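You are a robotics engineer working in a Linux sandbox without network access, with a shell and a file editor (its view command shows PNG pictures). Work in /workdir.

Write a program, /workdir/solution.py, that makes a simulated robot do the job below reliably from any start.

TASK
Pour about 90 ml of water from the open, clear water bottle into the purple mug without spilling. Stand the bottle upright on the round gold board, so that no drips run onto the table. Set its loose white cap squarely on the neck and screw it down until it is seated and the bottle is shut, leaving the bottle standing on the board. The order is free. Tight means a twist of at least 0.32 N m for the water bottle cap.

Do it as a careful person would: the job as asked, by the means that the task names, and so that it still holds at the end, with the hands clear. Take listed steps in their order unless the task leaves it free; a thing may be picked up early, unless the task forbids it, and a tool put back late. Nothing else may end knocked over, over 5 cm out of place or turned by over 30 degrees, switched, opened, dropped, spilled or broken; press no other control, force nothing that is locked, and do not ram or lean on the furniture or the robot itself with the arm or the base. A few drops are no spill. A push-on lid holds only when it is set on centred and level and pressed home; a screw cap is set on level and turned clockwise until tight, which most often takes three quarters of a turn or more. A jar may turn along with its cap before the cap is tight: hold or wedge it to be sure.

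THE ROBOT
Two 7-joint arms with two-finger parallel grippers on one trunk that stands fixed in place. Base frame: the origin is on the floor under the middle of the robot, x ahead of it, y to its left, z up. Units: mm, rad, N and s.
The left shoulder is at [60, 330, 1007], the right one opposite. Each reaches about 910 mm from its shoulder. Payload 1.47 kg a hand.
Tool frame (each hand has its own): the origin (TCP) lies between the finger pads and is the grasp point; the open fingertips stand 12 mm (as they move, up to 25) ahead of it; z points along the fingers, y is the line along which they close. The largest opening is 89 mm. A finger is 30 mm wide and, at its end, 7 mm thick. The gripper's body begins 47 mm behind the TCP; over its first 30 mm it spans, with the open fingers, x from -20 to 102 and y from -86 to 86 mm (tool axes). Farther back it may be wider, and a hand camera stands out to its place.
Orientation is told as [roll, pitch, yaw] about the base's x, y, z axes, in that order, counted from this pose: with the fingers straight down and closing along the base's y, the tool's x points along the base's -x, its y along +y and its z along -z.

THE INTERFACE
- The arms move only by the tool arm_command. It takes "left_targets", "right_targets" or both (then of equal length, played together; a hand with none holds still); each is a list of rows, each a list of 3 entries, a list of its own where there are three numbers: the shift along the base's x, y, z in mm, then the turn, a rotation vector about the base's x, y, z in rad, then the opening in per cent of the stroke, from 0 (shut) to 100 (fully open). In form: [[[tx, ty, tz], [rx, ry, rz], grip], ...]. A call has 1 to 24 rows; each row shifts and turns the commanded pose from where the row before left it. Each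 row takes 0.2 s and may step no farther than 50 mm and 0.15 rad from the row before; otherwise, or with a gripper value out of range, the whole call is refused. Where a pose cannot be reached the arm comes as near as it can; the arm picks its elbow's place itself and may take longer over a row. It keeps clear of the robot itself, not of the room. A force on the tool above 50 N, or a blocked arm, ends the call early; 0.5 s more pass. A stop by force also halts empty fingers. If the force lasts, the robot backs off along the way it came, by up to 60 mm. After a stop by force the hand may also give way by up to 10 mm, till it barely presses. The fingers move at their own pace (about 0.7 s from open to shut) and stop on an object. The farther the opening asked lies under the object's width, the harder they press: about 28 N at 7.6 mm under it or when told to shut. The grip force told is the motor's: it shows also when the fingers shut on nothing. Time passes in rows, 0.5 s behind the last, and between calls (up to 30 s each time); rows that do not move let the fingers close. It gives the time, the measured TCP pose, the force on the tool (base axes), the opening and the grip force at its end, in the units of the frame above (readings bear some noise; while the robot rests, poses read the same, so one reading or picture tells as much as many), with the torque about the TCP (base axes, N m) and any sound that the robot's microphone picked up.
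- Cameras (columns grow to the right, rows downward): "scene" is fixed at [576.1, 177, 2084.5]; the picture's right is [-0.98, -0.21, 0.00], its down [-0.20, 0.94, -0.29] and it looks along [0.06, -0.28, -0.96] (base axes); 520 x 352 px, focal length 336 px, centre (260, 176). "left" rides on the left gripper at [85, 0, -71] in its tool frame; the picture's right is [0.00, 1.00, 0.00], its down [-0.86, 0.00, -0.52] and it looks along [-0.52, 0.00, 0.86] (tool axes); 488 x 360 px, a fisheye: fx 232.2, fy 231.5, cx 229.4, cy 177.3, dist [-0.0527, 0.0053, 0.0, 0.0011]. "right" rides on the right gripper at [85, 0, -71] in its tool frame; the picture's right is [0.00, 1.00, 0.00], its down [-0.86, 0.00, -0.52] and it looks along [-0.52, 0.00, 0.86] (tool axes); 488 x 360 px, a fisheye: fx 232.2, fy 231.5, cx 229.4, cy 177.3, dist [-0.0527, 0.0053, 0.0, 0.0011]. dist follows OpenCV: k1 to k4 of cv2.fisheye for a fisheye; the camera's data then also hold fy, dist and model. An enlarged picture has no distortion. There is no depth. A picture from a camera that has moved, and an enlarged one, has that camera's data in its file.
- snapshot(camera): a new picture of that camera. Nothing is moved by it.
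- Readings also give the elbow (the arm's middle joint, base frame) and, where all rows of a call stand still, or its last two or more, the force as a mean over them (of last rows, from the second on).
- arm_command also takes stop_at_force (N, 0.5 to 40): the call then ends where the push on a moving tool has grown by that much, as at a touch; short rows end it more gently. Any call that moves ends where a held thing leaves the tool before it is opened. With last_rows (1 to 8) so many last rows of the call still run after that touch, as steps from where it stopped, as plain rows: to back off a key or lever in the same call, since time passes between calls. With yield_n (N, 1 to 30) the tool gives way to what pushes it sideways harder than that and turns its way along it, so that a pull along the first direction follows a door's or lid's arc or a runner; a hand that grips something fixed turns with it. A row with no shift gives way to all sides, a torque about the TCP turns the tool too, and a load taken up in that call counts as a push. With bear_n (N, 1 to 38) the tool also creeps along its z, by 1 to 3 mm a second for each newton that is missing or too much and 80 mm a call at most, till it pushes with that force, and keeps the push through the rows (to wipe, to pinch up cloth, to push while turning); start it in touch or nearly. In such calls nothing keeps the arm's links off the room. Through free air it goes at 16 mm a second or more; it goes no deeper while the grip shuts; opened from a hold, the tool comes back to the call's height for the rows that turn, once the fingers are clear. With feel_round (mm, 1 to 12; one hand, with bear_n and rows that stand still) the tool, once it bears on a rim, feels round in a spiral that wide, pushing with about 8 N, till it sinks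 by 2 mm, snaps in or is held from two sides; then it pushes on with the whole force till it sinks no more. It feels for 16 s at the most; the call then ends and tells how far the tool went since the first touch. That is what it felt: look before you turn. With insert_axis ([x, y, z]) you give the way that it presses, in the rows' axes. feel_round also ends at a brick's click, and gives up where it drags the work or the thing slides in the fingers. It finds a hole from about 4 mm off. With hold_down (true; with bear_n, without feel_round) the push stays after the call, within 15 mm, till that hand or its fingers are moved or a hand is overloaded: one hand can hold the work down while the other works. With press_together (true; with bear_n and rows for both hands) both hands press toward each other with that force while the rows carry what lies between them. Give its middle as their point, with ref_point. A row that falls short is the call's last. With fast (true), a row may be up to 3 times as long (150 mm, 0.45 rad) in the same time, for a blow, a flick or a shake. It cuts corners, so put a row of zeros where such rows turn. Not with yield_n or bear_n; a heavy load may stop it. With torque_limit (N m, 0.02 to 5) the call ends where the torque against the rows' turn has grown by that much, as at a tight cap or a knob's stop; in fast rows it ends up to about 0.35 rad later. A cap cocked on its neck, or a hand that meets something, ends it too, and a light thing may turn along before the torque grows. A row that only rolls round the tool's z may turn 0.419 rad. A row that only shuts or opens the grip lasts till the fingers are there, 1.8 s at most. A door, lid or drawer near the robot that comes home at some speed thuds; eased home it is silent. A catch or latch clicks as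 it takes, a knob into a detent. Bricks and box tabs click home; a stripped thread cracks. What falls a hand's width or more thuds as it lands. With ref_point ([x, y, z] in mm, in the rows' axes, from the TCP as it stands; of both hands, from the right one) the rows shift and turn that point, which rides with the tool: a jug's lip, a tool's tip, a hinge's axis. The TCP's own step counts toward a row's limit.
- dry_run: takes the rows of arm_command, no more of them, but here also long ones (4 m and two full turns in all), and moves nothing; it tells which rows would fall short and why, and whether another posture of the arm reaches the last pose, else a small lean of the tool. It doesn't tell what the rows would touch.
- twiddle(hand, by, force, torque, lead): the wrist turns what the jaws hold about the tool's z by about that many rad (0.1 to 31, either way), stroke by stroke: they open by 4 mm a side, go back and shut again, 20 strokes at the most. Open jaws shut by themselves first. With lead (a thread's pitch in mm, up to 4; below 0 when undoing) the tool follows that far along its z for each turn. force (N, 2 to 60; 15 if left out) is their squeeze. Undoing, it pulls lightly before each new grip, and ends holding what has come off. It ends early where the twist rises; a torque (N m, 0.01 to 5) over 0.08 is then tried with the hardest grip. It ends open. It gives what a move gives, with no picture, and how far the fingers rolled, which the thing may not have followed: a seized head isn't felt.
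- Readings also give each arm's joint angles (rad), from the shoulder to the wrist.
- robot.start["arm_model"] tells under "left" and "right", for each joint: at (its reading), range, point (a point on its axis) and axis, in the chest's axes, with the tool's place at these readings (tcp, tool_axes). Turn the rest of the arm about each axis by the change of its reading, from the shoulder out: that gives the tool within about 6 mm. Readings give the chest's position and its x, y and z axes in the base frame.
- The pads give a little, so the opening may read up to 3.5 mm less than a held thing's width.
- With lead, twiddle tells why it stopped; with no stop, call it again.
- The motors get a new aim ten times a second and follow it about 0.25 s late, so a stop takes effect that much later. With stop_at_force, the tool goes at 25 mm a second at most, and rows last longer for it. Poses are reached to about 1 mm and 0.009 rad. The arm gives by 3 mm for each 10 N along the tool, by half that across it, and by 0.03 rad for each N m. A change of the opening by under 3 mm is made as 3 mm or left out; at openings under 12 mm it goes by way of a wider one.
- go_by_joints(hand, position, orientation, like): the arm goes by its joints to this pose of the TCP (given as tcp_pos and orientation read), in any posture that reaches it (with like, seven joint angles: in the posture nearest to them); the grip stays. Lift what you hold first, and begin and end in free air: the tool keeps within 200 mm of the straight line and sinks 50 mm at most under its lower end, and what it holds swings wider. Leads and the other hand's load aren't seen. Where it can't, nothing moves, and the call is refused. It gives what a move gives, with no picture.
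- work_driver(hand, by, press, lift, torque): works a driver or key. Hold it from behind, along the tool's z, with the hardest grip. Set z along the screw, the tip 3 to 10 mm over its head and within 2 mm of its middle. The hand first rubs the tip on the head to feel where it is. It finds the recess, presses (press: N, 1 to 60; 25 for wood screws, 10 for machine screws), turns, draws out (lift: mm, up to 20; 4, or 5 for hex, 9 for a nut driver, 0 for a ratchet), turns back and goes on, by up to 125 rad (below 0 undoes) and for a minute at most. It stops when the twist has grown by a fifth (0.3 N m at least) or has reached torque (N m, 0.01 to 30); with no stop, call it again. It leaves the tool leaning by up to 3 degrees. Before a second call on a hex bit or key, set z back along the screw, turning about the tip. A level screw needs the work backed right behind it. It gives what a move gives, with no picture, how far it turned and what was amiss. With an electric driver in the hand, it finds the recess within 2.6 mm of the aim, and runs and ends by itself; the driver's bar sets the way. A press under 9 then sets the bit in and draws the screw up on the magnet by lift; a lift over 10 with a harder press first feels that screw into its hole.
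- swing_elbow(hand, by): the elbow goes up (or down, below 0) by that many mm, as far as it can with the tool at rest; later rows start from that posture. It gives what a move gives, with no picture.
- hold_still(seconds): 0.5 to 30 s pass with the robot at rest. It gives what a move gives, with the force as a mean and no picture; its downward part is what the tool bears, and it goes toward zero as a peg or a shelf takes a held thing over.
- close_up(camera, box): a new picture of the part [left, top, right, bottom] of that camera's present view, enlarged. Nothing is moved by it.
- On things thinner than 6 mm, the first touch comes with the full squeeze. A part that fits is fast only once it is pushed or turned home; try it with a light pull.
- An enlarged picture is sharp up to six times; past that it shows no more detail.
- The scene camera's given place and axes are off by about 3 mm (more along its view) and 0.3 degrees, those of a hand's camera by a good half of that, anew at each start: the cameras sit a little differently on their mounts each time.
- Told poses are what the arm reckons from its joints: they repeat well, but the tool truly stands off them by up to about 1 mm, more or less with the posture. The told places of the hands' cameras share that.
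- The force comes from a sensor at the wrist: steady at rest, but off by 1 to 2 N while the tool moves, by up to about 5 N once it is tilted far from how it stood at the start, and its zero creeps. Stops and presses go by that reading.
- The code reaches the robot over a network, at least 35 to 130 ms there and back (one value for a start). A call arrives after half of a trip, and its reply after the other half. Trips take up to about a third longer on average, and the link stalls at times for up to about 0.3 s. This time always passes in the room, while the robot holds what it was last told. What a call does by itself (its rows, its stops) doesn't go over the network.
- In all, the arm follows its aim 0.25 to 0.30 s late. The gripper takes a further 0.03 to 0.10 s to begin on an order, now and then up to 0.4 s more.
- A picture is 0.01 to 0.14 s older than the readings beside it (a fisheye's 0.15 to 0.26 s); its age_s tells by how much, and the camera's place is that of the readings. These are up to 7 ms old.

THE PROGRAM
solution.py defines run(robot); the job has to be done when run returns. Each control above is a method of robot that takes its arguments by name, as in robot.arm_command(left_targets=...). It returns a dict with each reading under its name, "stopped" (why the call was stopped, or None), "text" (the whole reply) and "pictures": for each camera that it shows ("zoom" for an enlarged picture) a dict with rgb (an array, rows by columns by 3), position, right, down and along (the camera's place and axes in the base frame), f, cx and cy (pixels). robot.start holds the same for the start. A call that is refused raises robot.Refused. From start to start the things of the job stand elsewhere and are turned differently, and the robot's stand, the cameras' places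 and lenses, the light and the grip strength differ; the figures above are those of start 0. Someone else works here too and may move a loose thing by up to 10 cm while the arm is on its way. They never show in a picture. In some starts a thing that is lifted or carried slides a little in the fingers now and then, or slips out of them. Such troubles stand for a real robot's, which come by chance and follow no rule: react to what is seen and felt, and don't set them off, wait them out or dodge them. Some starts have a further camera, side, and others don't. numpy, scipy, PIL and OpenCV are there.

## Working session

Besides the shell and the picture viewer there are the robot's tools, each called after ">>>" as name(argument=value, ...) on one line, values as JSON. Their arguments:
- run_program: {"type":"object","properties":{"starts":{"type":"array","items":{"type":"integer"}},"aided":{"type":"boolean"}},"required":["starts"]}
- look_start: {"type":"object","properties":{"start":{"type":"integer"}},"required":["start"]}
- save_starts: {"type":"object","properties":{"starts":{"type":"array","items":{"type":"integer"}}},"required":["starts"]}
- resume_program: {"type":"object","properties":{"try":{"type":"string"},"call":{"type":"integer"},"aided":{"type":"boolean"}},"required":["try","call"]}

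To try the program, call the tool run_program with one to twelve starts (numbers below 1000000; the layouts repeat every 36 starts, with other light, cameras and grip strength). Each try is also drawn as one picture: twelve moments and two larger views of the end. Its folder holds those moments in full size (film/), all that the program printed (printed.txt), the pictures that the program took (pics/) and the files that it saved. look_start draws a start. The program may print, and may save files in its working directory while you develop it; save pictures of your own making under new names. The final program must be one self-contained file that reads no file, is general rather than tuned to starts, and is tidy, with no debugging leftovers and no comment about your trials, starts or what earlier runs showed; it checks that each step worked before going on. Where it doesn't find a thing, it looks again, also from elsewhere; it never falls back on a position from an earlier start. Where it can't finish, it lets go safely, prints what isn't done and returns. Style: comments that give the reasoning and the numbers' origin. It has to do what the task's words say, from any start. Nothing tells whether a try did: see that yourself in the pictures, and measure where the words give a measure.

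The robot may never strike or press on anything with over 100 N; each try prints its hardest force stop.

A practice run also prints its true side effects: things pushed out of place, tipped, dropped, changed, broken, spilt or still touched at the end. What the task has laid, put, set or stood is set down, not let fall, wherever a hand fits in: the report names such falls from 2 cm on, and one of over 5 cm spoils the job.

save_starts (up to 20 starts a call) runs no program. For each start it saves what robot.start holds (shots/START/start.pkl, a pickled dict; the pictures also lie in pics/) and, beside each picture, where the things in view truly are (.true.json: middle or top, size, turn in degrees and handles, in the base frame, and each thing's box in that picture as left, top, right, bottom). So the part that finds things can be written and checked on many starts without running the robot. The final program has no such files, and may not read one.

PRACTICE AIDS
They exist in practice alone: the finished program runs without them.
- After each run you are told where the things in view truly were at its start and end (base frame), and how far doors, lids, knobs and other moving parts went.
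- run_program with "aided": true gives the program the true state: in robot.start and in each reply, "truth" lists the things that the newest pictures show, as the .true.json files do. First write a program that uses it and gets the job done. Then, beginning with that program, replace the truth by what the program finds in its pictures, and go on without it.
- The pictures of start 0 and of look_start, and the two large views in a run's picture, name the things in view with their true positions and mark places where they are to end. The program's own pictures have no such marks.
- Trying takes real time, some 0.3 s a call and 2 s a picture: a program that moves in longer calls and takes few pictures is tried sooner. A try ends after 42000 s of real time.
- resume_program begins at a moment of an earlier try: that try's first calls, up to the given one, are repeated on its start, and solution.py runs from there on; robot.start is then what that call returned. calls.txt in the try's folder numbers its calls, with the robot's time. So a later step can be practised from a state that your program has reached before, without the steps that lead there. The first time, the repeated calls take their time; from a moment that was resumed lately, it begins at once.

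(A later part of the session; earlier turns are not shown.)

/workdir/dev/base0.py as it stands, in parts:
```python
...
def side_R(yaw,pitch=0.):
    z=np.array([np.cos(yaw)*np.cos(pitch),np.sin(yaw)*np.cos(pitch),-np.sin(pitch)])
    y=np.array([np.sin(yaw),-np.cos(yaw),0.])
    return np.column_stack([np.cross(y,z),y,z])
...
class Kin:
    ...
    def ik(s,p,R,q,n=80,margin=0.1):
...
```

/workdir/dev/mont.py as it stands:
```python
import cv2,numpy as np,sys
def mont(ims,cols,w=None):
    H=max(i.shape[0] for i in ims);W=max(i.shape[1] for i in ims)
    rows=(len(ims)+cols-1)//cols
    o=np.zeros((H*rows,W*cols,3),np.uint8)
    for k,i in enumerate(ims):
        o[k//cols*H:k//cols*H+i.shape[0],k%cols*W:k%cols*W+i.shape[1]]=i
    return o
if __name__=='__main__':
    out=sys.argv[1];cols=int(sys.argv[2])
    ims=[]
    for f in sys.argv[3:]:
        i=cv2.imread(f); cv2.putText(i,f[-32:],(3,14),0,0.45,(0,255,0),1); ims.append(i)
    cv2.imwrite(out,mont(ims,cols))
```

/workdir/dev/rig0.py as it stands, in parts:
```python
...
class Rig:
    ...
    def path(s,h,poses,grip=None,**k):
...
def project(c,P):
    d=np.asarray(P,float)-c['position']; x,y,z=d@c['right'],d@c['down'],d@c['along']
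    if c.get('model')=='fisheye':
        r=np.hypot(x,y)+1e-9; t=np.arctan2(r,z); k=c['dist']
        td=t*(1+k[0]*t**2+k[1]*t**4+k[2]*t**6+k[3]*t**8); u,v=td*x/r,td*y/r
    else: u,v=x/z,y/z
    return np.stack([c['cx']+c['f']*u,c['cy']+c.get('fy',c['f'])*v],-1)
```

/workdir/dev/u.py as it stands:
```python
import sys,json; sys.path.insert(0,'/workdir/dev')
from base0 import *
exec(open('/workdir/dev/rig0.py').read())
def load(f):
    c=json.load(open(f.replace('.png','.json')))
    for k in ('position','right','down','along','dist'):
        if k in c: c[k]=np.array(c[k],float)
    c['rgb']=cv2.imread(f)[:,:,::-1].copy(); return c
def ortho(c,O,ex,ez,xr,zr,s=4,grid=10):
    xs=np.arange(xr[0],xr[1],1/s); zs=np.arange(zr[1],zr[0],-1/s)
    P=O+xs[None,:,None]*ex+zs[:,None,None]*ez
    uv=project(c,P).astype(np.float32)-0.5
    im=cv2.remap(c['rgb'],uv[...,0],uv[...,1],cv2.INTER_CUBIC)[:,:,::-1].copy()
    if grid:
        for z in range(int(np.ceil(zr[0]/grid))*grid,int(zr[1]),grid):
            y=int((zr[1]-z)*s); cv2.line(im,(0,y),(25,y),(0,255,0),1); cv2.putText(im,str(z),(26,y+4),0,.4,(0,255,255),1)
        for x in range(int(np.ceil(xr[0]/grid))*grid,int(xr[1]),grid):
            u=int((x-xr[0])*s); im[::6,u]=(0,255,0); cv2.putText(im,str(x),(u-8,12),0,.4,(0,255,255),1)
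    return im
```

View /workdir/dev/m1.png

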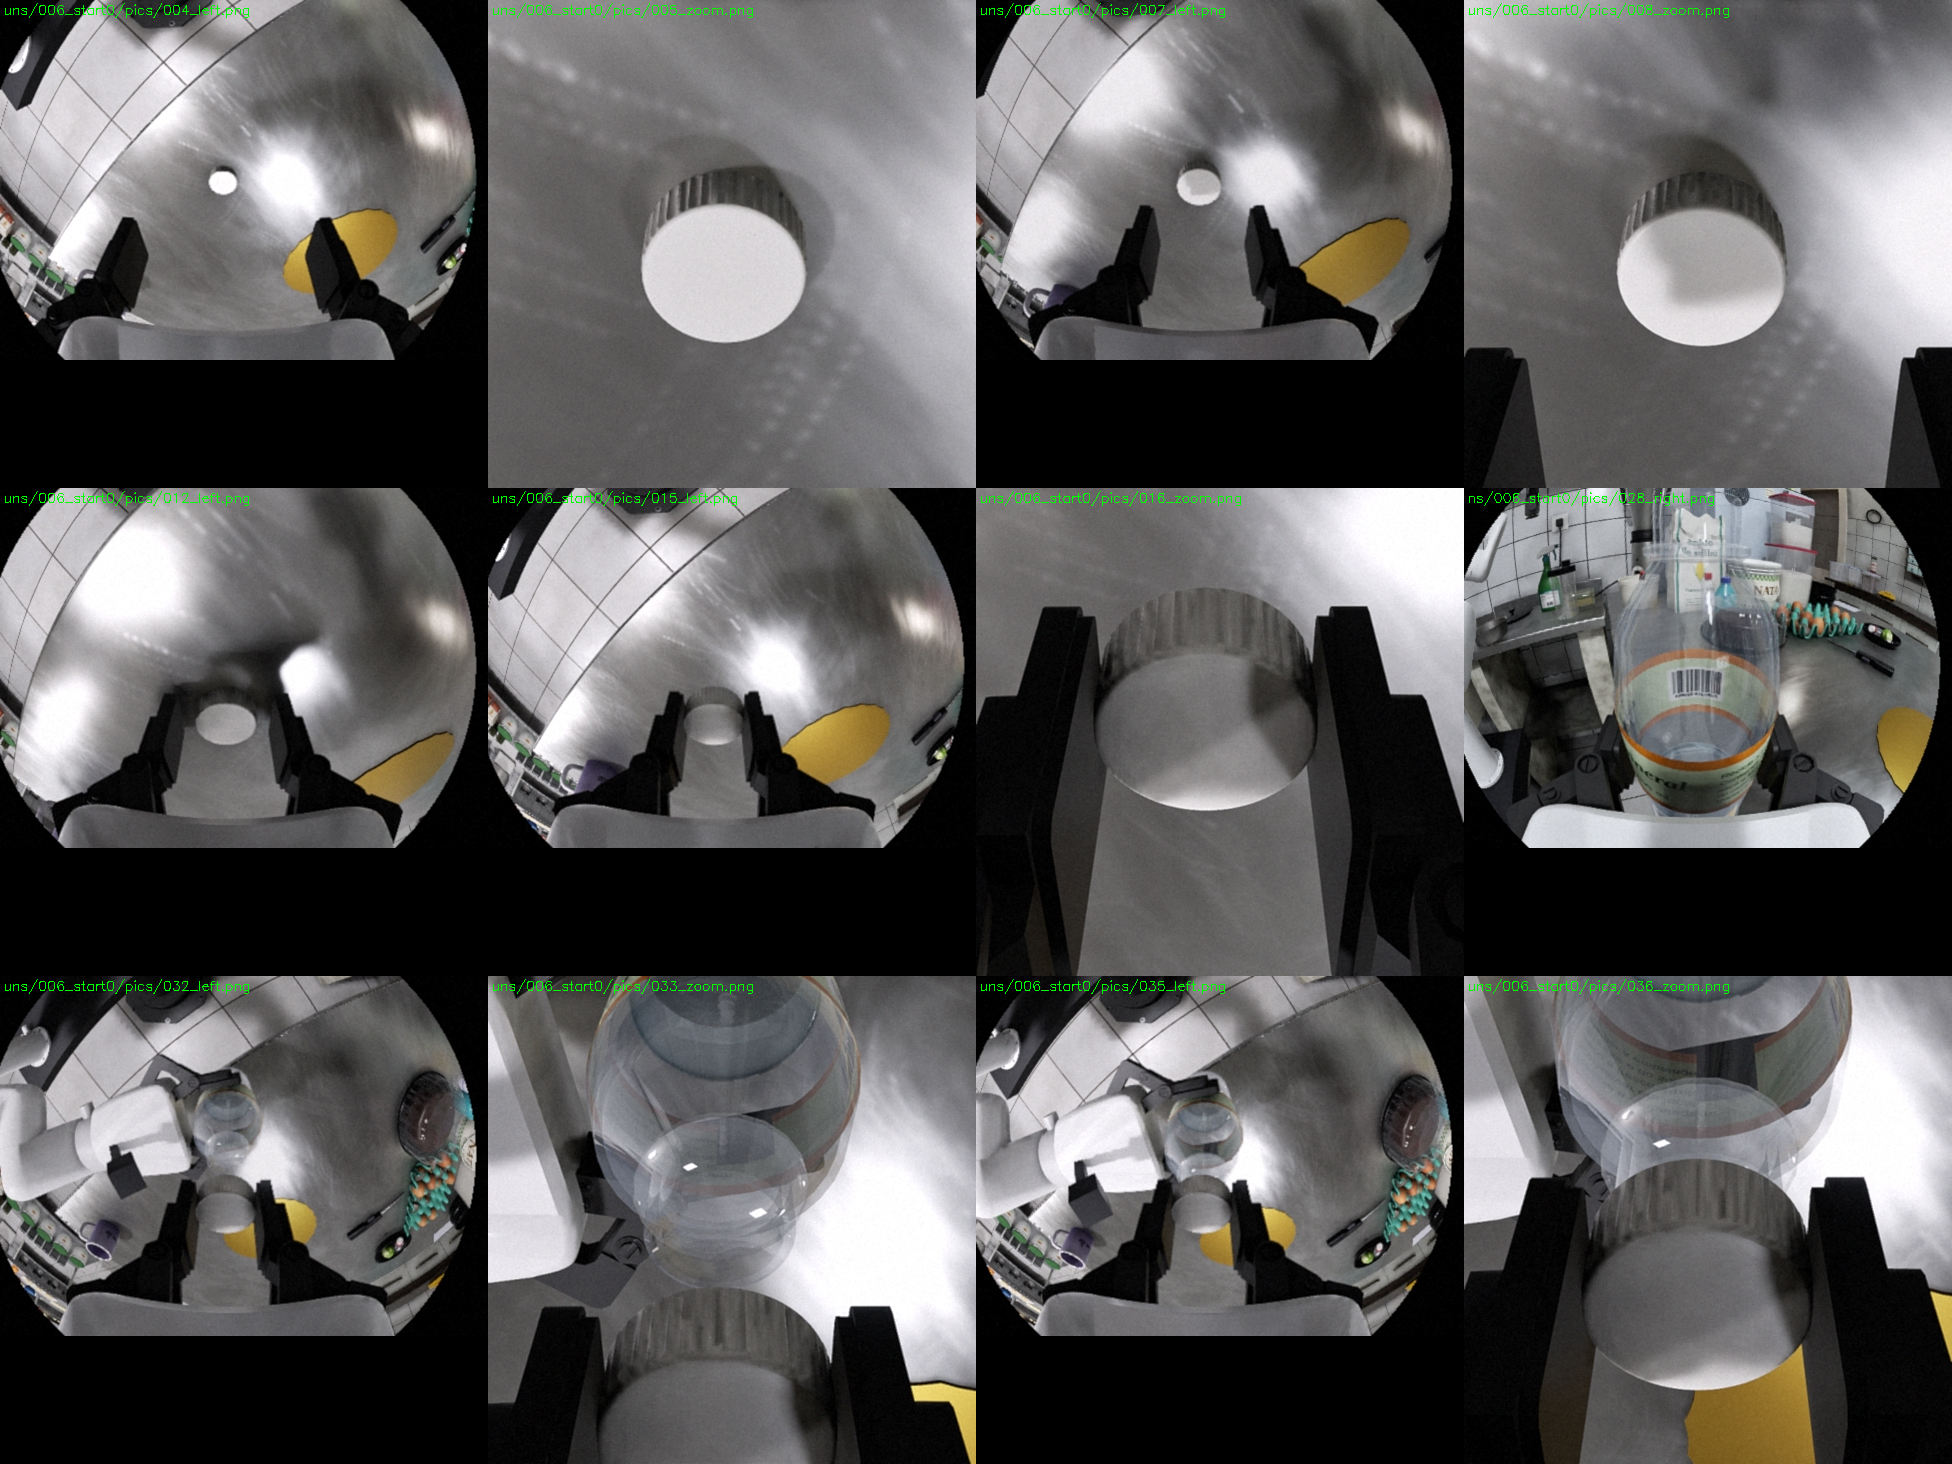

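```bash
cd /workdir; cat > dev/lay.py <<'E'
import sys; sys.path.insert(0,'/workdir/dev')
from u import *
import glob
def layouts():
    L={}
    for s in range(40):
        T={}
        for f in glob.glob(f'/workdir/shots/{s}/pics/*.true.json'):
            for t in json.load(open(f))['things']: T[t['name']]=t
        L[s]=T
    return L
if __name__=='__main__':
  for s,T in layouts().items():
    o=f'{s:2d} '
    for k in ('water bottle','purple mug','gold cake board','water bottle cap'):
        if k not in T: o+=' -- '; continue
        c=np.array(T[k]['centre'][:2]); o+=f"| {c[0]:4.0f},{c[1]:5.0f} L{np.linalg.norm(c-[60,330]):4.0f} R{np.linalg.norm(c-[60,-330]):4.0f} "
        if k=='purple mug': o+=f"{T[k]['yaw']:5.0f}"
    st=pickle.load(open(f'shots/{s}/start.pkl','rb'))
    print(o,np.round(st['left_tcp_pos']),np.round(st['right_tcp_pos']),'side' in st['pictures'])
E
python3 dev/lay.py; python3 -c "
import pickle,numpy as np
s=pickle.load(open('/workdir/shots/0/start.pkl','rb'));print(s.keys());print(s['arm_model']['right']);print({k:(v if k!='rgb' else v.shape) for k,v in s['pictures']['right'].items()})
for i in range(40):
    s=pickle.load(open(f'/workdir/shots/{i}/start.pkl','rb'))
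    if 'side' in s['pictures']: print({k:(v if k!='rgb' else v.shape) for k,v in s['pictures']['side'].items()});break
print({k:(v if k!='rgb' else v.shape) for k,v in s['pictures']['scene'].items()})
"
```

```text
 0 |  520,  235 L 470 R 729 |  606, -446 L 949 R 558  -161|  867,  -63 L 898 R 850 |  588, -118 L 692 R 569  [ 366.  139. 1222.] [ 353. -171. 1222.] False
 1 |  531,  107 L 521 R 643 |  799, -344 L1000 R 739  -171|  794,   57 L 783 R 830  --  [ 296.  122. 1287.] [ 299. -116. 1288.] False
 2 |  539,  257 L 485 R 758 |  633, -466 L 981 R 589    18|  859,  -53 L 886 R 846 |  588, -118 L 692 R 569  [ 358.  158. 1222.] [ 304. -101. 1249.] True
 3 |  705,  263 L 648 R 876 |  675, -356 L 921 R 616   -61|  778,   79 L 761 R 826 |  588,  -68 L 661 R 589  [ 329.  212. 1222.] [ 382.  -87. 1223.] False
 4 |  634,   84 L 624 R 708 |  638, -408 L 937 R 583  -154|  853,  -17 L 866 R 853  --  [ 357.  161. 1223.] [ 277. -160. 1299.] False
 5 |  914,  168 L 869 R 989 |  333,  -92 L 503 R 362   156|  897, -124 L 952 R 862 |  544,  137 L 521 R 673  [ 343.  189. 1259.] [ 298. -117. 1298.] False
 6 |  712,  257 L 656 R 877 |  856, -502 L1151 R 814    21|  862,  -56 L 890 R 848 |  638, -118 L 731 R 616  [ 296.  124. 1312.] [ 348. -180. 1223.] False
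 7 |  597,  143 L 569 R 716 |  739, -191 L 856 R 693    63|  814,   26 L 813 R 834 |  638,  -68 L 702 R 635  [ 353.  169. 1267.] [ 361. -152. 1249.] True
 8 |  665,  185 L 622 R 795 |  553, -398 L 879 R 498    -5|  954, -196 L1037 R 904  --  [ 353.  170. 1269.] [ 288. -140. 1310.] False
 9 |  559,   18 L 589 R 608 |  715, -512 L1067 R 680   -69|  911, -122 L 964 R 876  --  [ 311.   77. 1287.] [ 327. -216. 1281.] False
10 |  580,  161 L 547 R 715 |  564, -497 L 968 R 531  -153|  854,  -59 L 884 R 839 |  588, -118 L 692 R 569  [ 297.  121. 1305.] [ 355. -166. 1222.] True
11 |  628,  270 L 571 R 826 |  876, -365 L1072 R 817  -113|  758,  -27 L 784 R 761 |  588,  -68 L 661 R 589  [ 361.  152. 1222.] [ 302. -106. 1296.] True
12 |  525,  244 L 473 R 739 |  865, -465 L1131 R 816   -91|  724,   62 L 716 R 771 |  588, -118 L 692 R 569  [ 343.  189. 1246.] [ 308.  -85. 1248.] False
13 |  535,  346 L 475 R 826 |  842, -376 L1054 R 783   -24|  677,   49 L 678 R 724 |  538, -168 L 690 R 505  [ 279.  158. 1291.] [ 302. -109. 1282.] True
14 |  715,  209 L 666 R 848 |  591, -360 L 871 R 532  -157|  771,  -26 L 795 R 773 |  588,  -68 L 661 R 589  [ 341.  616. 1223.] [ 353. -169. 1247.] True
15 |  699,  218 L 649 R 842 |  473, -173 L 651 R 442    71|  901,  -58 L 926 R 884 |  538,  -68 L 622 R 545  [ 272.  169. 1310.] [ 372. -120. 1223.] False
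16 |  623,  266 L 567 R 820 |  837, -263 L 977 R 780    97|  741,    1 L 756 R 757 |  538, -118 L 655 R 523  [ 324.  631. 1222.] [ 301. -110. 1257.] False
17 |  516,  255 L 462 R 742 |  570, -384 L 877 R 513  -103|  730,    7 L 744 R 750 |  538,  -68 L 622 R 545  [ 272.  170. 1297.] [ 310.  -82. 1273.] True
18 |  552,  -23 L 606 R 580 |  736, -479 L1054 R 692   144|  827, -118 L 888 R 796  --  [ 381.   92. 1223.] [ 246. -206. 1319.] False
19 |  581,  421 L 529 R 914 |  678, -242 L 842 R 624    11|  613,  132 L 587 R 721 |  588,  -68 L 661 R 589  [ 249.  202. 1302.] [ 320.  -15. 1223.] False
20 |  726,  109 L 702 R 798 |  738, -379 L 981 R 680  -110|  823, -111 L 881 R 794  --  [ 294.  127. 1293.] [ 338. -198. 1249.] False
21 |  569,  246 L 516 R 769 |  533, -474 L 933 R 494  -168|  930, -143 L 990 R 890  --  [ 296.  123. 1285.] [ 294. -127. 1297.] False
22 |  549,   83 L 548 R 640 |  694, -469 L1020 R 649   109|  789, -195 L 898 R 741 |  588, -118 L 692 R 569  [ 382.   84. 1223.] [ 322. -222. 1255.] False
23 |  823,  276 L 765 R 974 |  803, -243 L 938 R 748   -96|  843,   72 L 824 R 880 |  638,  -68 L 702 R 635  [ 342.  190. 1222.] [ 384.  -75. 1222.] False
24 |  577,  349 L 517 R 853 |  680, -263 L 858 R 624    30|  755,   67 L 743 R 800 |  588, -118 L 692 R 569  [ 296.  653. 1223.] [ 316.  -55. 1258.] True
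25 |  808,  214 L 757 R 925 |  555, -284 L 789 R 497   131|  821,  -76 L 863 R 802 |  588, -118 L 692 R 569  [ 340.  194. 1278.] [ 371. -126. 1243.] False
26 |  657,  187 L 614 R 790 |  735, -453 L1034 R 686   159|  869,   45 L 858 R 892  --  [ 274.  531. 1263.] [ 348. -181. 1253.] False
27 |  631,  206 L 584 R 783 |  607, -412 L 922 R 553   125|  927,  -77 L 958 R 903 |  638,  -68 L 702 R 635  [ 273.  533. 1270.] [ 373. -118. 1222.] False
28 |  526,  236 L 475 R 733 |  594, -357 L 870 R 535   -82|  925, -156 L 992 R 882  --  [ 301.  111. 1276.] [ 303. -105. 1302.] False
29 |  875,  210 L 824 R 978 |  816, -434 L1075 R 763   163|  876, -108 L 926 R 846 |  638, -118 L 731 R 616  [ 346.  184. 1253.] [ 357. -160. 1223.] False
30 |  686,  112 L 663 R 766 |  678, -336 L 909 R 618  -175|  854, -125 L 915 R 820  --  [ 288.  514. 1264.] [ 276. -162. 1324.] True
31 |  614,   55 L 618 R 675 |  528, -254 L 748 R 474  -171|  803,   13 L 808 R 818  --  [ 304.  102. 1278.] [ 294. -128. 1293.] False
32 |  707,  108 L 684 R 781 |  818, -364 L1028 R 759   151|  844, -150 L 919 R 804  --  [ 291.  512. 1250.] [ 350. -176. 1268.] False
33 |  547,  233 L 497 R 744 |  682, -382 L 945 R 624   -24|  857, -112 L 911 R 826 |  588, -168 L 726 R 552  [ 367.  136. 1223.] [ 363. -148. 1222.] True
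34 |  519,  287 L 461 R 769 |  683, -374 L 940 R 625   102|  878,  -62 L 907 R 861 |  538, -118 L 655 R 523  [ 274.  166. 1322.] [ 358. -159. 1223.] False
35 |  613,  259 L 558 R 808 |  696, -367 L 944 R 637   133|  802,  -72 L 844 R 786 |  638, -168 L 763 R 600  [ 347.  180. 1269.] [ 371. -125. 1223.] True
36 |  520,  235 L 470 R 729 |  606, -446 L 949 R 558  -161|  867,  -63 L 898 R 850  --  [ 366.  140. 1223.] [ 289. -137. 1286.] False
37 |  531,  107 L 521 R 643 |  799, -344 L1000 R 739  -171|  794,   57 L 783 R 830 |  588, -118 L 692 R 569  [ 288.  141. 1273.] [ 367. -137. 1244.] False
38 |  539,  257 L 485 R 758 |  633, -466 L 981 R 589    18|  859,  -53 L 886 R 846  --  [ 350.  177. 1223.] [ 309.  -85. 1262.] False
39 |  705,  263 L 648 R 876 |  675, -356 L 921 R 616   -61|  778,   79 L 761 R 826 |  588,  -68 L 661 R 589  [ 252.  553. 1305.] [ 314.  -65. 1244.] False
dict_keys(['stopped', 'text', 't', 'left_tcp_pos', 'left_orientation', 'left_ft_force', 'left_torque', 'left_finger_gap', 'left_gripper_force', 'left_joint angles', 'left_elbow', 'right_tcp_pos', 'right_orientation', 'right_ft_force', 'right_torque', 'right_finger_gap', 'right_gripper_force', 'right_joint angles', 'right_elbow', 'chest position', 'chest axes', 'pictures', 'arm_model'])
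{'at': [1.16972, -0.40561, -0.44733, 1.63433, -0.17977, 1.87187, -2.44084], 'range': [[-3.05433, 3.05433], [-2.02458, 2.05949], [-3.05433, 3.05433], [-0.05236, 3.15905], [-3.05433, 3.05433], [-1.65806, 3.10669], [-3.05433, 3.05433]], 'point': [[60.0, -330.0, 0.0], [60.0, -330.0, 0.0], [14.9, -436.5, 269.2], [52.7, -405.3, 287.9], [294.4, -219.6, 462.4], [294.4, -219.6, 462.4], [352.5, -170.6, 365.4]], 'axis': [[0.0, 0.0, 1.0], [-0.9206, 0.3904, 0.0], [-0.1541, -0.3633, 0.9188], [-0.6749, 0.7179, 0.1707], [0.73, 0.6157, 0.2968], [-0.6447, 0.7644, -0.0001], [0.0003, 0.0001, -1.0]], 'slides': [False, False, False, False, False, False, False], 'tcp': [352.6, -170.6, 215.6], 'tool_axes': [[-1.0, 0.0001, -0.0003], [0.0001, 1.0, 0.0001], [0.0003, 0.0001, -1.0]]}
{'position': array([ 267.5, -169.5, 1293.8]), 'right': array([ 4.e-04,  1.e+00, -6.e-04]), 'down': array([ 8.555e-01, -1.000e-04,  5.179e-01]), 'along': array([ 5.179e-01, -7.000e-04, -8.555e-01]), 'f': 232.2, 'cx': 229.4, 'cy': 177.3, 'fy': 231.5, 'dist': array([-0.0527,  0.0053,  0.    ,  0.0011]), 'model': 'fisheye', 'age_s': 0.182, 'rgb': (360, 488, 3)}
{'position': array([1281.9,   89.2, 1865.4]), 'right': array([-0.2369,  0.9715,  0.    ]), 'down': array([ 0.7593,  0.1851, -0.6238]), 'along': array([-0.6061, -0.1478, -0.7816]), 'f': 579.6, 'cx': 402.9, 'cy': 289.7, 'fy': 582.5, 'dist': array([-0.0503,  0.0091,  0.0005, -0.0023,  0.    ]), 'model': 'radial', 'age_s': 0.082, 'rgb': (608, 816, 3)}
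{'position': array([ 697.6,  517.5, 1900.4]), 'right': array([-0.9436,  0.331 ,  0.    ]), 'down': array([ 0.2587,  0.7375, -0.6238]), 'along': array([-0.2065, -0.5887, -0.7816]), 'f': 361.9, 'cx': 260.0, 'cy': 176.0, 'age_s': 0.034, 'rgb': (352, 520, 3)}
```

```bash
cd /workdir; df -h /workdir | tail -1; cat > dev/k3.py <<'E'
import sys; sys.path.insert(0,'/workdir/dev')
from u import *
st=pickle.load(open('shots/0/start.pkl','rb'))
K=Kin(st,'left'); sh=np.array([60,330.])
print(K.at)
def t(p,pitch,off=0,seed=[0.5,0.2,0,1.6,0,1.4,0]):
    p=np.array(p,float); rad=np.arctan2(p[1]-330,p[0]-60)
    q=K.ik(p,side_R(rad+off,np.radians(pitch)),seed,n=300)
    print(p,round(np.linalg.norm(p[:2]-sh)),pitch,off,q)
t([400,400,1290],90); t([400,400,1290],60); t([420,400,1290],45)
for p in ([588,-118,927],[638,-168,927],[700,-230,927]):
  for pitch in (90,80,70,60,50,40): t(p,pitch)
for p in ([500,60,1150],[540,90,1150],[540,90,1190],[540,120,1200],[540,120,1260],[560,60,1180],[520,100,1260]): t(p,90)
for p in ([560,-40,927],[560,-40,1050],[580,-80,1050]): t(p,90)
E
python3 dev/k3.py; sed -n 1,12p runs/010_start0/calls.txt
```

```text
/dev/vda        252G  1.8G   80G   3% /
[ 0.941 -0.277 -0.289  1.563 -0.082  1.843 -2.501]
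[ 400.  400. 1290.] 347 90 0 [ 0.226 -0.162 -0.344  1.221 -0.062  2.073  0.06 ]
[ 400.  400. 1290.] 347 60 0 [ 0.24  -0.675 -0.207  1.851 -0.254  1.441  0.214]
[ 420.  400. 1290.] 367 45 0 [ 0.215 -0.824 -0.191  2.101 -0.333  1.088  0.256]
[ 588. -118.  927.] 692 90 0 [ 0.67   0.938  0.082  0.754 -0.067  1.451  0.023]
[ 588. -118.  927.] 692 80 0 [ 0.648  0.687  0.085  1.232 -0.063  1.05   0.031]
[ 588. -118.  927.] 692 70 0 [ 0.641  0.555  0.079  1.515 -0.061  0.725  0.036]
[ 588. -118.  927.] 692 60 0 [ 0.641  0.479  0.069  1.726 -0.067  0.415  0.044]
[ 588. -118.  927.] 692 50 0 [ 0.659  0.45   0.041  1.884 -0.079  0.11   0.061]
[ 588. -118.  927.] 692 40 0 [ 0.705  0.467 -0.013  1.993 -0.06  -0.192  0.056]
[ 638. -168.  927.] 763 90 0 None
[ 638. -168.  927.] 763 80 0 None
[ 638. -168.  927.] 763 70 0 [ 0.669  0.864  0.078  1.    -0.073  0.93   0.031]
[ 638. -168.  927.] 763 60 0 [ 0.661  0.728  0.07   1.32  -0.076  0.572  0.042]
[ 638. -168.  927.] 763 50 0 [ 0.667  0.669  0.05   1.526 -0.083  0.25   0.057]
[ 638. -168.  927.] 763 40 0 [ 0.693  0.665  0.01   1.659 -0.086 -0.055  0.074]
[ 700. -230.  927.] 850 90 0 None
[ 700. -230.  927.] 850 80 0 None
[ 700. -230.  927.] 850 70 0 None
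[ 700. -230.  927.] 850 60 0 None
[ 700. -230.  927.] 850 50 0 [ 0.691  1.087  0.062  0.792 -0.08   0.566  0.033]
[ 700. -230.  927.] 850 40 0 [ 0.691  0.995  0.04   1.072 -0.084  0.202  0.053]
[ 500.   60. 1150.] 516 90 0 [ 0.529  0.193  0.025  1.275 -0.005  1.674  0.003]
[ 540.   90. 1150.] 537 90 0 [ 0.477  0.282 -0.018  1.154  0.005  1.706 -0.003]
[ 540.   90. 1190.] 537 90 0 [ 0.475  0.381 -0.019  0.883  0.007  1.878 -0.004]
[ 540.  120. 1200.] 524 90 0 [ 0.441  0.34  -0.045  0.911  0.016  1.89  -0.009]
[ 540.  120. 1260.] 524 90 0 None
[ 560.   60. 1180.] 568 90 0 [ 0.496  0.606 -0.003  0.55   0.002  1.985 -0.001]
[ 520.  100. 1260.] 514 90 0 None
[560. -40. 927.] 622 90 0 [ 0.591  0.557  0.062  1.393 -0.035  1.193  0.02 ]
[ 560.  -40. 1050.] 622 90 0 [ 0.598  0.569  0.065  1.02  -0.035  1.553  0.017]
[ 580.  -80. 1050.] 662 90 0 None
1 3.1 s go_by_joints
2 6.2 s go_by_joints
3 9.7 s arm_command
4 11.3 s arm_command
5 13.1 s arm_command
6 14.0 s arm_command
7 15.6 s hold_still
8 16.8 s arm_command
9 17.8 s arm_command
10 19.3 s hold_still
11 20.8 s arm_command
12 23.8 s arm_command
```

```bash
cd /workdir; cat > dev/v2.py <<'E'
import sys; sys.path.insert(0,'/workdir/dev')
from u import *
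from mont import mont
import glob
ims=[];prof=[]
for f in sorted(glob.glob('runs/009_start*/log.pkl')):
    for t,c,T in pickle.load(open(f,'rb')):
        if t in('right_bottle','left_bottle'):
            B=np.array(T['water bottle']['centre']); a0=np.arctan2(*(c['position']-B)[1::-1])
            a=a0+np.radians(np.arange(-180,180,1.5)); h=np.arange(155,90,-.25)
            P=np.stack([B[0]+32.5*np.cos(a)[None]+0*h[:,None],B[1]+32.5*np.sin(a)[None]+0*h[:,None],900+h[:,None]+0*a[None]],-1)
            uv=project(c,P).astype(np.float32)-.5
            im=cv2.remap(c['rgb'],uv[...,0],uv[...,1],cv2.INTER_LINEAR)
            ims.append(im[:,:,::-1].copy())
            x=im.astype(float); o=(x[...,0]-x[...,2])/(x.sum(-1)+30)
            p=np.median(o[:,90:150],1); d=np.gradient(cv2.GaussianBlur(p[:,None],(0,0),2)[:,0])
            def e(lo,hi,s): m=(h>lo)&(h<hi); return h[m][np.argmax(s*d[m])]
            print(f[14:17],t,round(np.linalg.norm(c['position']-B)),e(141,152,1),e(135,144,-1),e(102,111,1),e(95,104,-1),im[50,120],im[110,120],im[208,120],B)
cv2.imwrite('dev/m1.png',mont(ims,8))
E
python3 dev/v2.py
```

```text
101 left_bottle 503 148.25 142.0 110.5 103.75 [171 109  49] [76 73 69] [126 129 127] [ 875.  210. 1006.]
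101 right_bottle 712 145.25 141.0 108.75 103.75 [221 160  55] [228 236 221] [152 148 133] [ 875.  210. 1006.]
102 left_bottle 401 148.25 143.75 110.75 100.25 [ 94 101  85] [74 85 69] [115 121 126] [ 686.  112. 1006.]
102 right_bottle 543 144.5 140.5 108.25 103.75 [209 139  46] [171 169 169] [136 120 109] [ 686.  112. 1006.]
103 left_bottle 400 146.0 142.0 109.5 103.75 [64 40 21] [30 31 33] [76 79 84] [ 614.   55. 1006.]
103 right_bottle 476 147.25 142.75 110.75 99.0 [192 165 120] [102 110 105] [53 55 59] [ 614.   55. 1006.]
104 left_bottle 416 145.0 141.0 109.0 103.75 [84 45 15] [56 61 46] [110 109 109] [ 707.  108. 1006.]
104 right_bottle 550 145.25 141.0 109.0 103.75 [187 120  38] [190 195 174] [111 102  99] [ 707.  108. 1006.]
105 left_bottle 298 145.25 143.75 109.0 102.25 [204 221 234] [203 222 234] [202 219 233] [ 547.  233. 1006.]
105 right_bottle 609 141.5 137.75 105.25 100.25 [185 175 140] [197 215 206] [198 148  69] [ 547.  233. 1006.]
106 right_bottle 652 145.5 141.0 109.0 103.75 [208 158  67] [217 220 207] [142 132 117] [ 519.  287. 1006.]
107 left_bottle 318 146.0 141.25 102.25 98.5 [100  60  23] [86 97 76] [254 253 254] [ 613.  259. 1006.]
107 right_bottle 643 145.5 141.25 109.25 103.75 [195 142  56] [174 189 170] [122 121 118] [ 613.  259. 1006.]
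108 left_bottle 291 151.0 139.5 105.0 103.25 [252 253 254] [253 253 253] [252 254 254] [ 520.  235. 1006.]
108 right_bottle 605 146.75 143.0 110.75 103.75 [241 216 159] [240 250 239] [152 158 167] [ 520.  235. 1006.]
109 left_bottle 345 141.25 137.25 105.75 102.0 [109  93  83] [ 95 107  85] [81 59 41] [ 531.  107. 1006.]
109 right_bottle 498 151.5 143.75 103.5 98.75 [243 255 239] [236 250 233] [144 156 161] [ 531.  107. 1006.]
110 left_bottle 291 149.5 140.0 104.75 96.25 [226 233 236] [224 230 233] [225 231 234] [ 539.  257. 1006.]
110 right_bottle 627 145.5 141.25 109.0 103.75 [211 164  72] [222 234 217] [143 136 122] [ 539.  257. 1006.]
111 left_bottle 369 142.5 138.25 106.5 102.0 [132  98  74] [143 156 133] [134  83  45] [ 705.  263. 1006.]
111 right_bottle 673 145.0 141.25 109.0 103.75 [196 140  56] [154 160 164] [124 121 117] [ 705.  263. 1006.]
113 left_bottle 543 146.75 142.5 110.25 103.75 [237 187 121] [213 219 192] [147 145 142] [ 914.  168. 1006.]
113 right_bottle 706 150.0 143.75 102.25 103.75 [246 243 223] [244 241 222] [159 160 159] [ 914.  168. 1006.]
```

View /workdir/dev/m1.png

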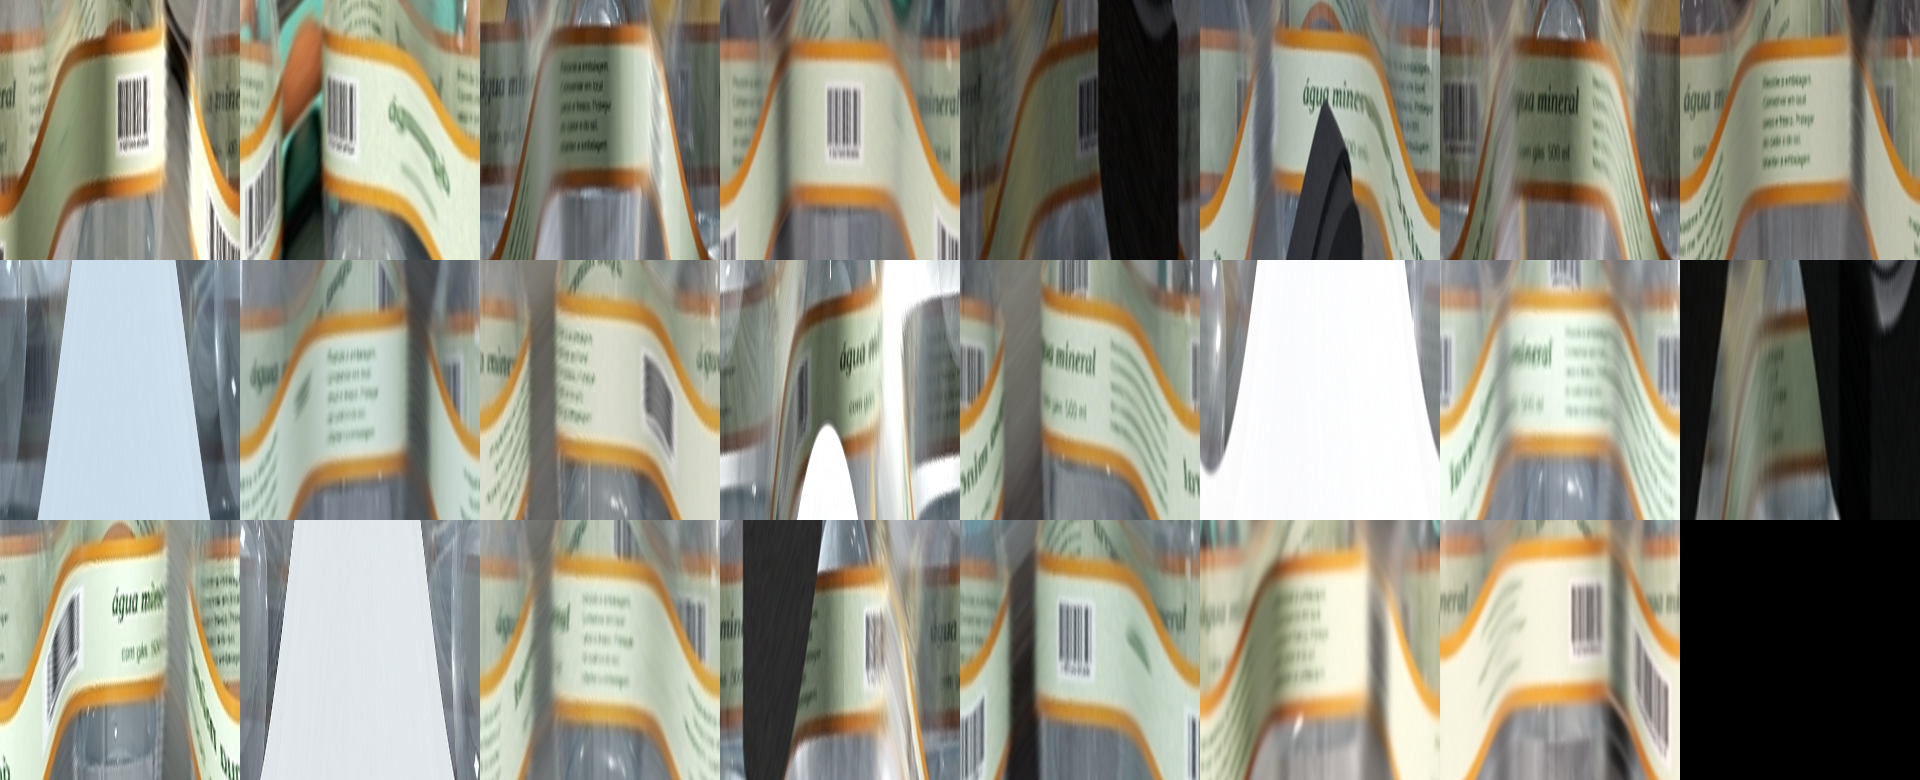

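```bash
cd /workdir; cat > dev/v3.py <<'E'
import sys; sys.path.insert(0,'/workdir/dev')
from u import *
from mont import mont
import glob
ims=[]
for f in sorted(glob.glob('runs/009_start*/log.pkl')):
    for t,c,T in pickle.load(open(f,'rb')):
        if t=='scene_mug': ims.append(c['rgb'][:,:,::-1].copy())
for t,c,k,M in pickle.load(open('runs/010_start0/log.pkl','rb'))[1:]:
    ims.append(ortho(c,np.r_[M[:2],991],np.array([1.,0,0]),np.array([0,1.,0]),(-60,60),(-44,44),4))
cv2.imwrite('dev/m1.png',mont(ims,4))
E
python3 dev/v3.py
```

```text
(no output)
```

View /workdir/dev/m1.png

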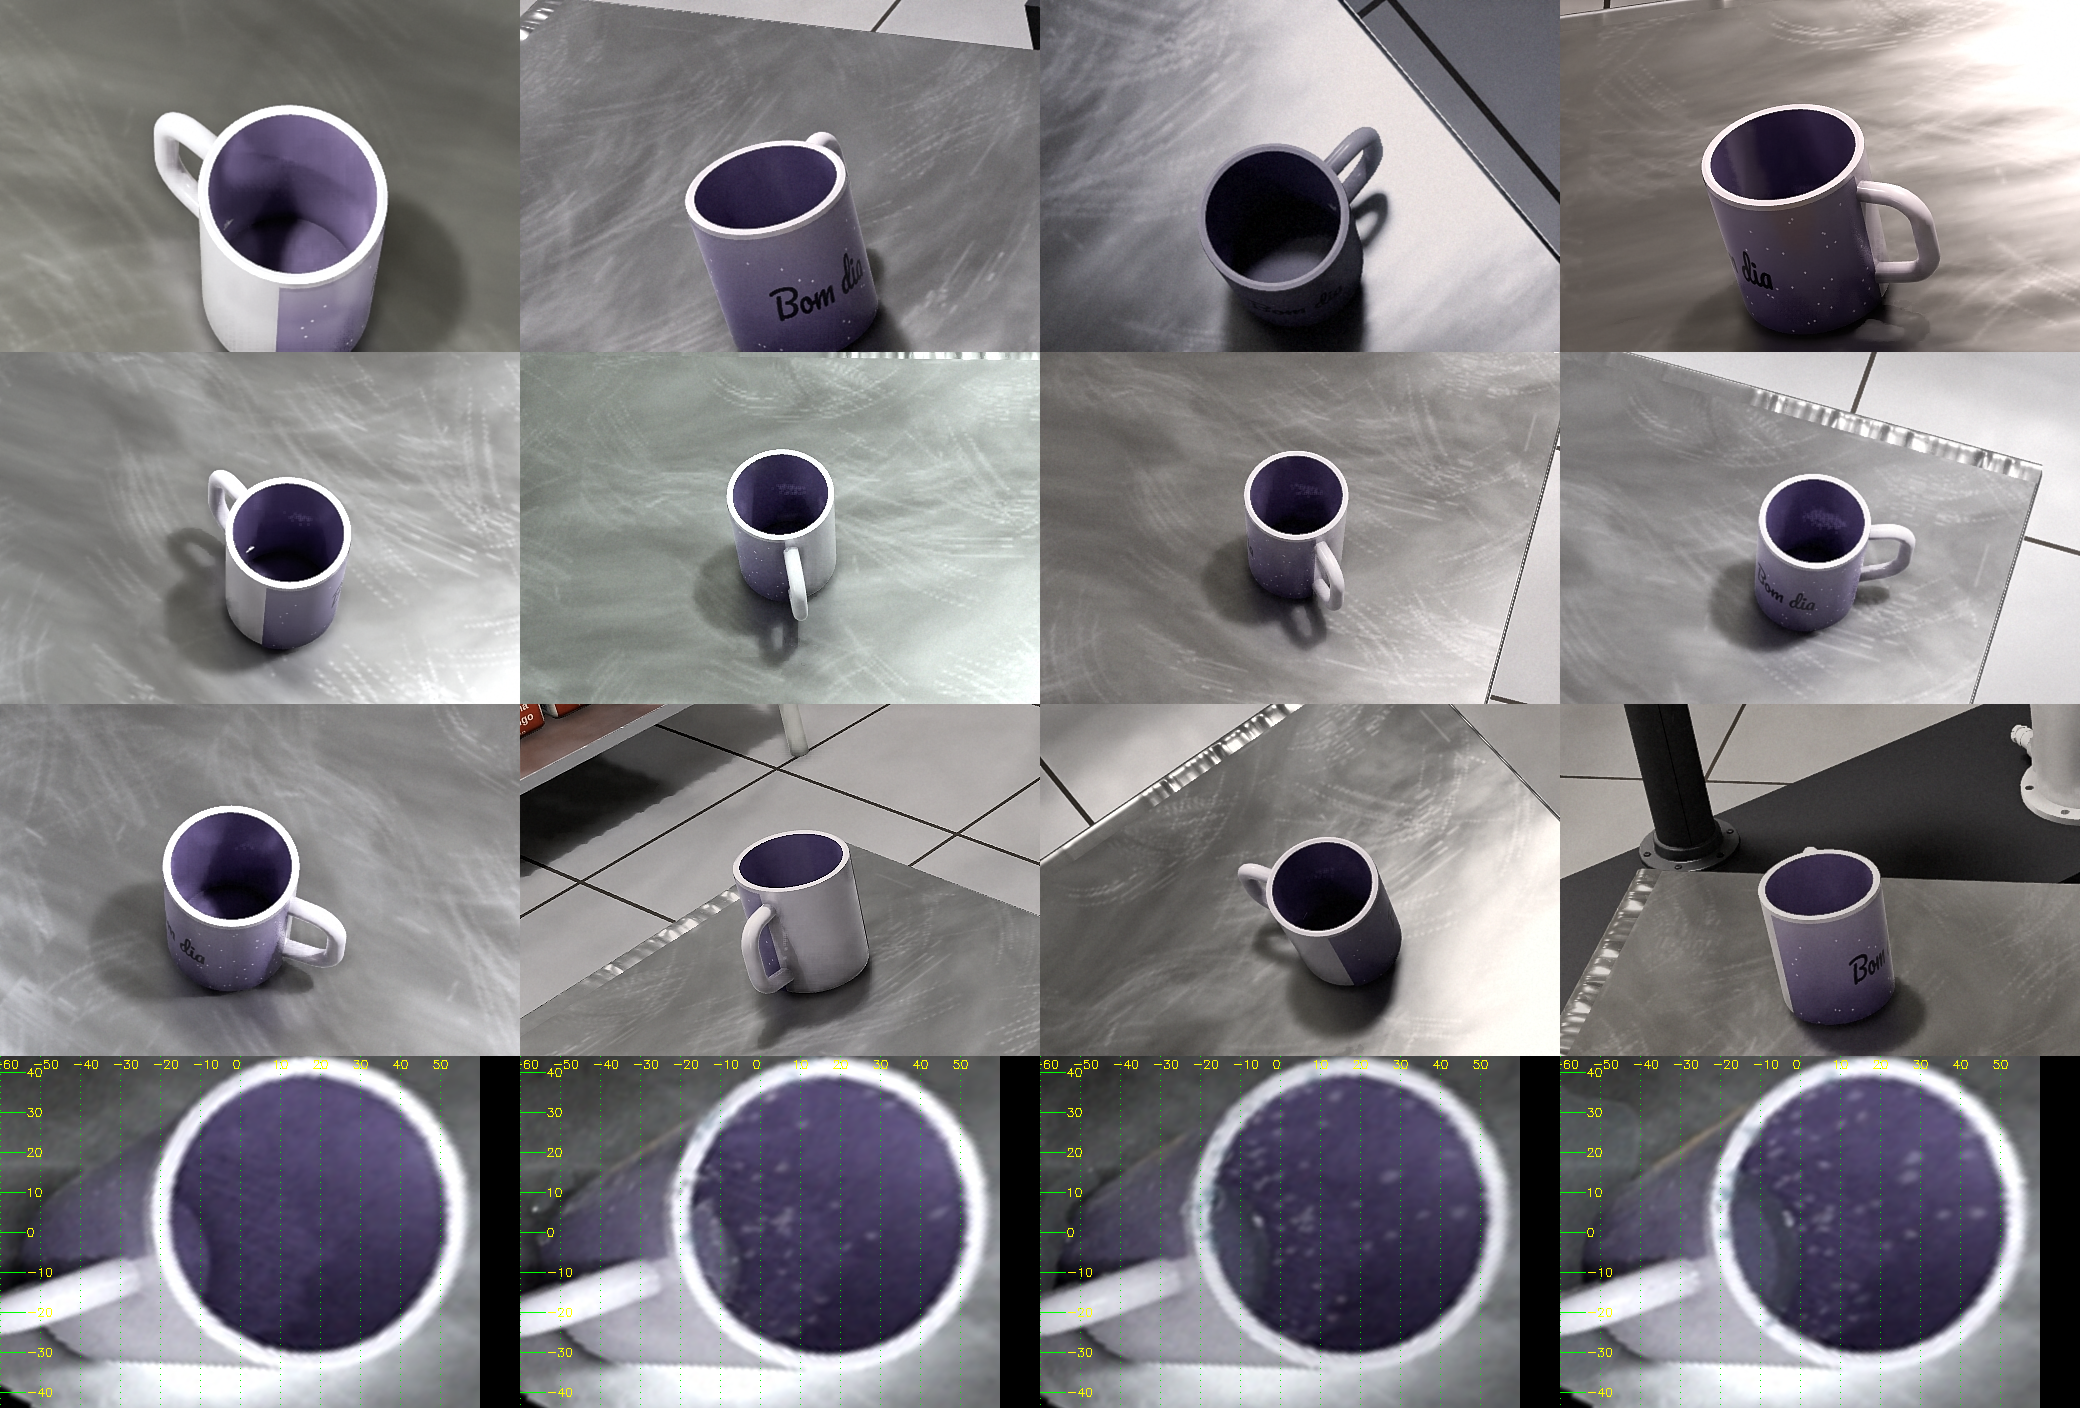

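```bash
cd /workdir; ls runs/010_start0 runs/010_start0/film; cat > dev/v4.py <<'E'
import sys; sys.path.insert(0,'/workdir/dev')
from u import *
from mont import mont
ims=[]
M=np.array([606,-446,991.])
for n in ('028_zoom','046_zoom','099_zoom','022_right','029_right','093_right'):
    c=load(f'runs/010_start0/pics/{n}.png'); print(n,c['position'],c['along'],c.get('age_s'))
    ims.append(ortho(c,M,np.array([1.,0,0]),np.array([0,1.,0]),(-60,60),(-54,54),4))
cv2.imwrite('dev/m1.png',mont(ims,3))
for t,c,k,M in pickle.load(open('runs/010_start0/log.pkl','rb')): print(M,c['position'])
E
python3 dev/v4.py; sed -n 17,26p runs/010_start0/calls.txt
```

```text
runs/010_start0:
calls.txt
film
film.png
log.pkl
pics
printed.txt
solution.py

runs/010_start0/film:
00_0s.png
01_11s.png
02_17s.png
03_30s.png
04_41s.png
05_47s.png
06_59s.png
07_65s.png
08_76s.png
09_87s.png
10_93s.png
11_101s.png
028_zoom [ 576.1  177.  2084.5] [ 0.06  -0.283 -0.957] 0.029
046_zoom [ 576.1  177.  2084.5] [ 0.06  -0.283 -0.957] 0.036
099_zoom [ 576.1  177.  2084.5] [ 0.06  -0.283 -0.957] 0.032
022_right [ 490.3 -478.7 1150.7] [ 0.654  0.71  -0.262] 0.207
029_right [ 531.5 -445.  1022.7] [ 0.636  0.77  -0.042] 0.199
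093_right [ 490.3 -477.8 1150.4] [ 0.655  0.71  -0.259] 0.185
[ 606. -446.  946.] [ 490.3 -478.7 1150.7]
[ 606. -446.  946.] [ 490.4 -477.3 1149.6]
[ 606. -446.  946.] [ 489.5 -478.5 1149.9]
[ 606. -446.  946.] [ 489.5 -478.1 1150.6]
[ 606. -446.  946.] [ 490.3 -477.8 1150.4]
17 32.3 s snapshot
18 32.4 s close_up
19 34.0 s hold_still
20 35.4 s arm_command
21 38.0 s arm_command
22 38.0 s close_up
23 38.1 s snapshot
24 39.1 s hold_still
25 40.2 s hold_still
26 41.2 s hold_still
```

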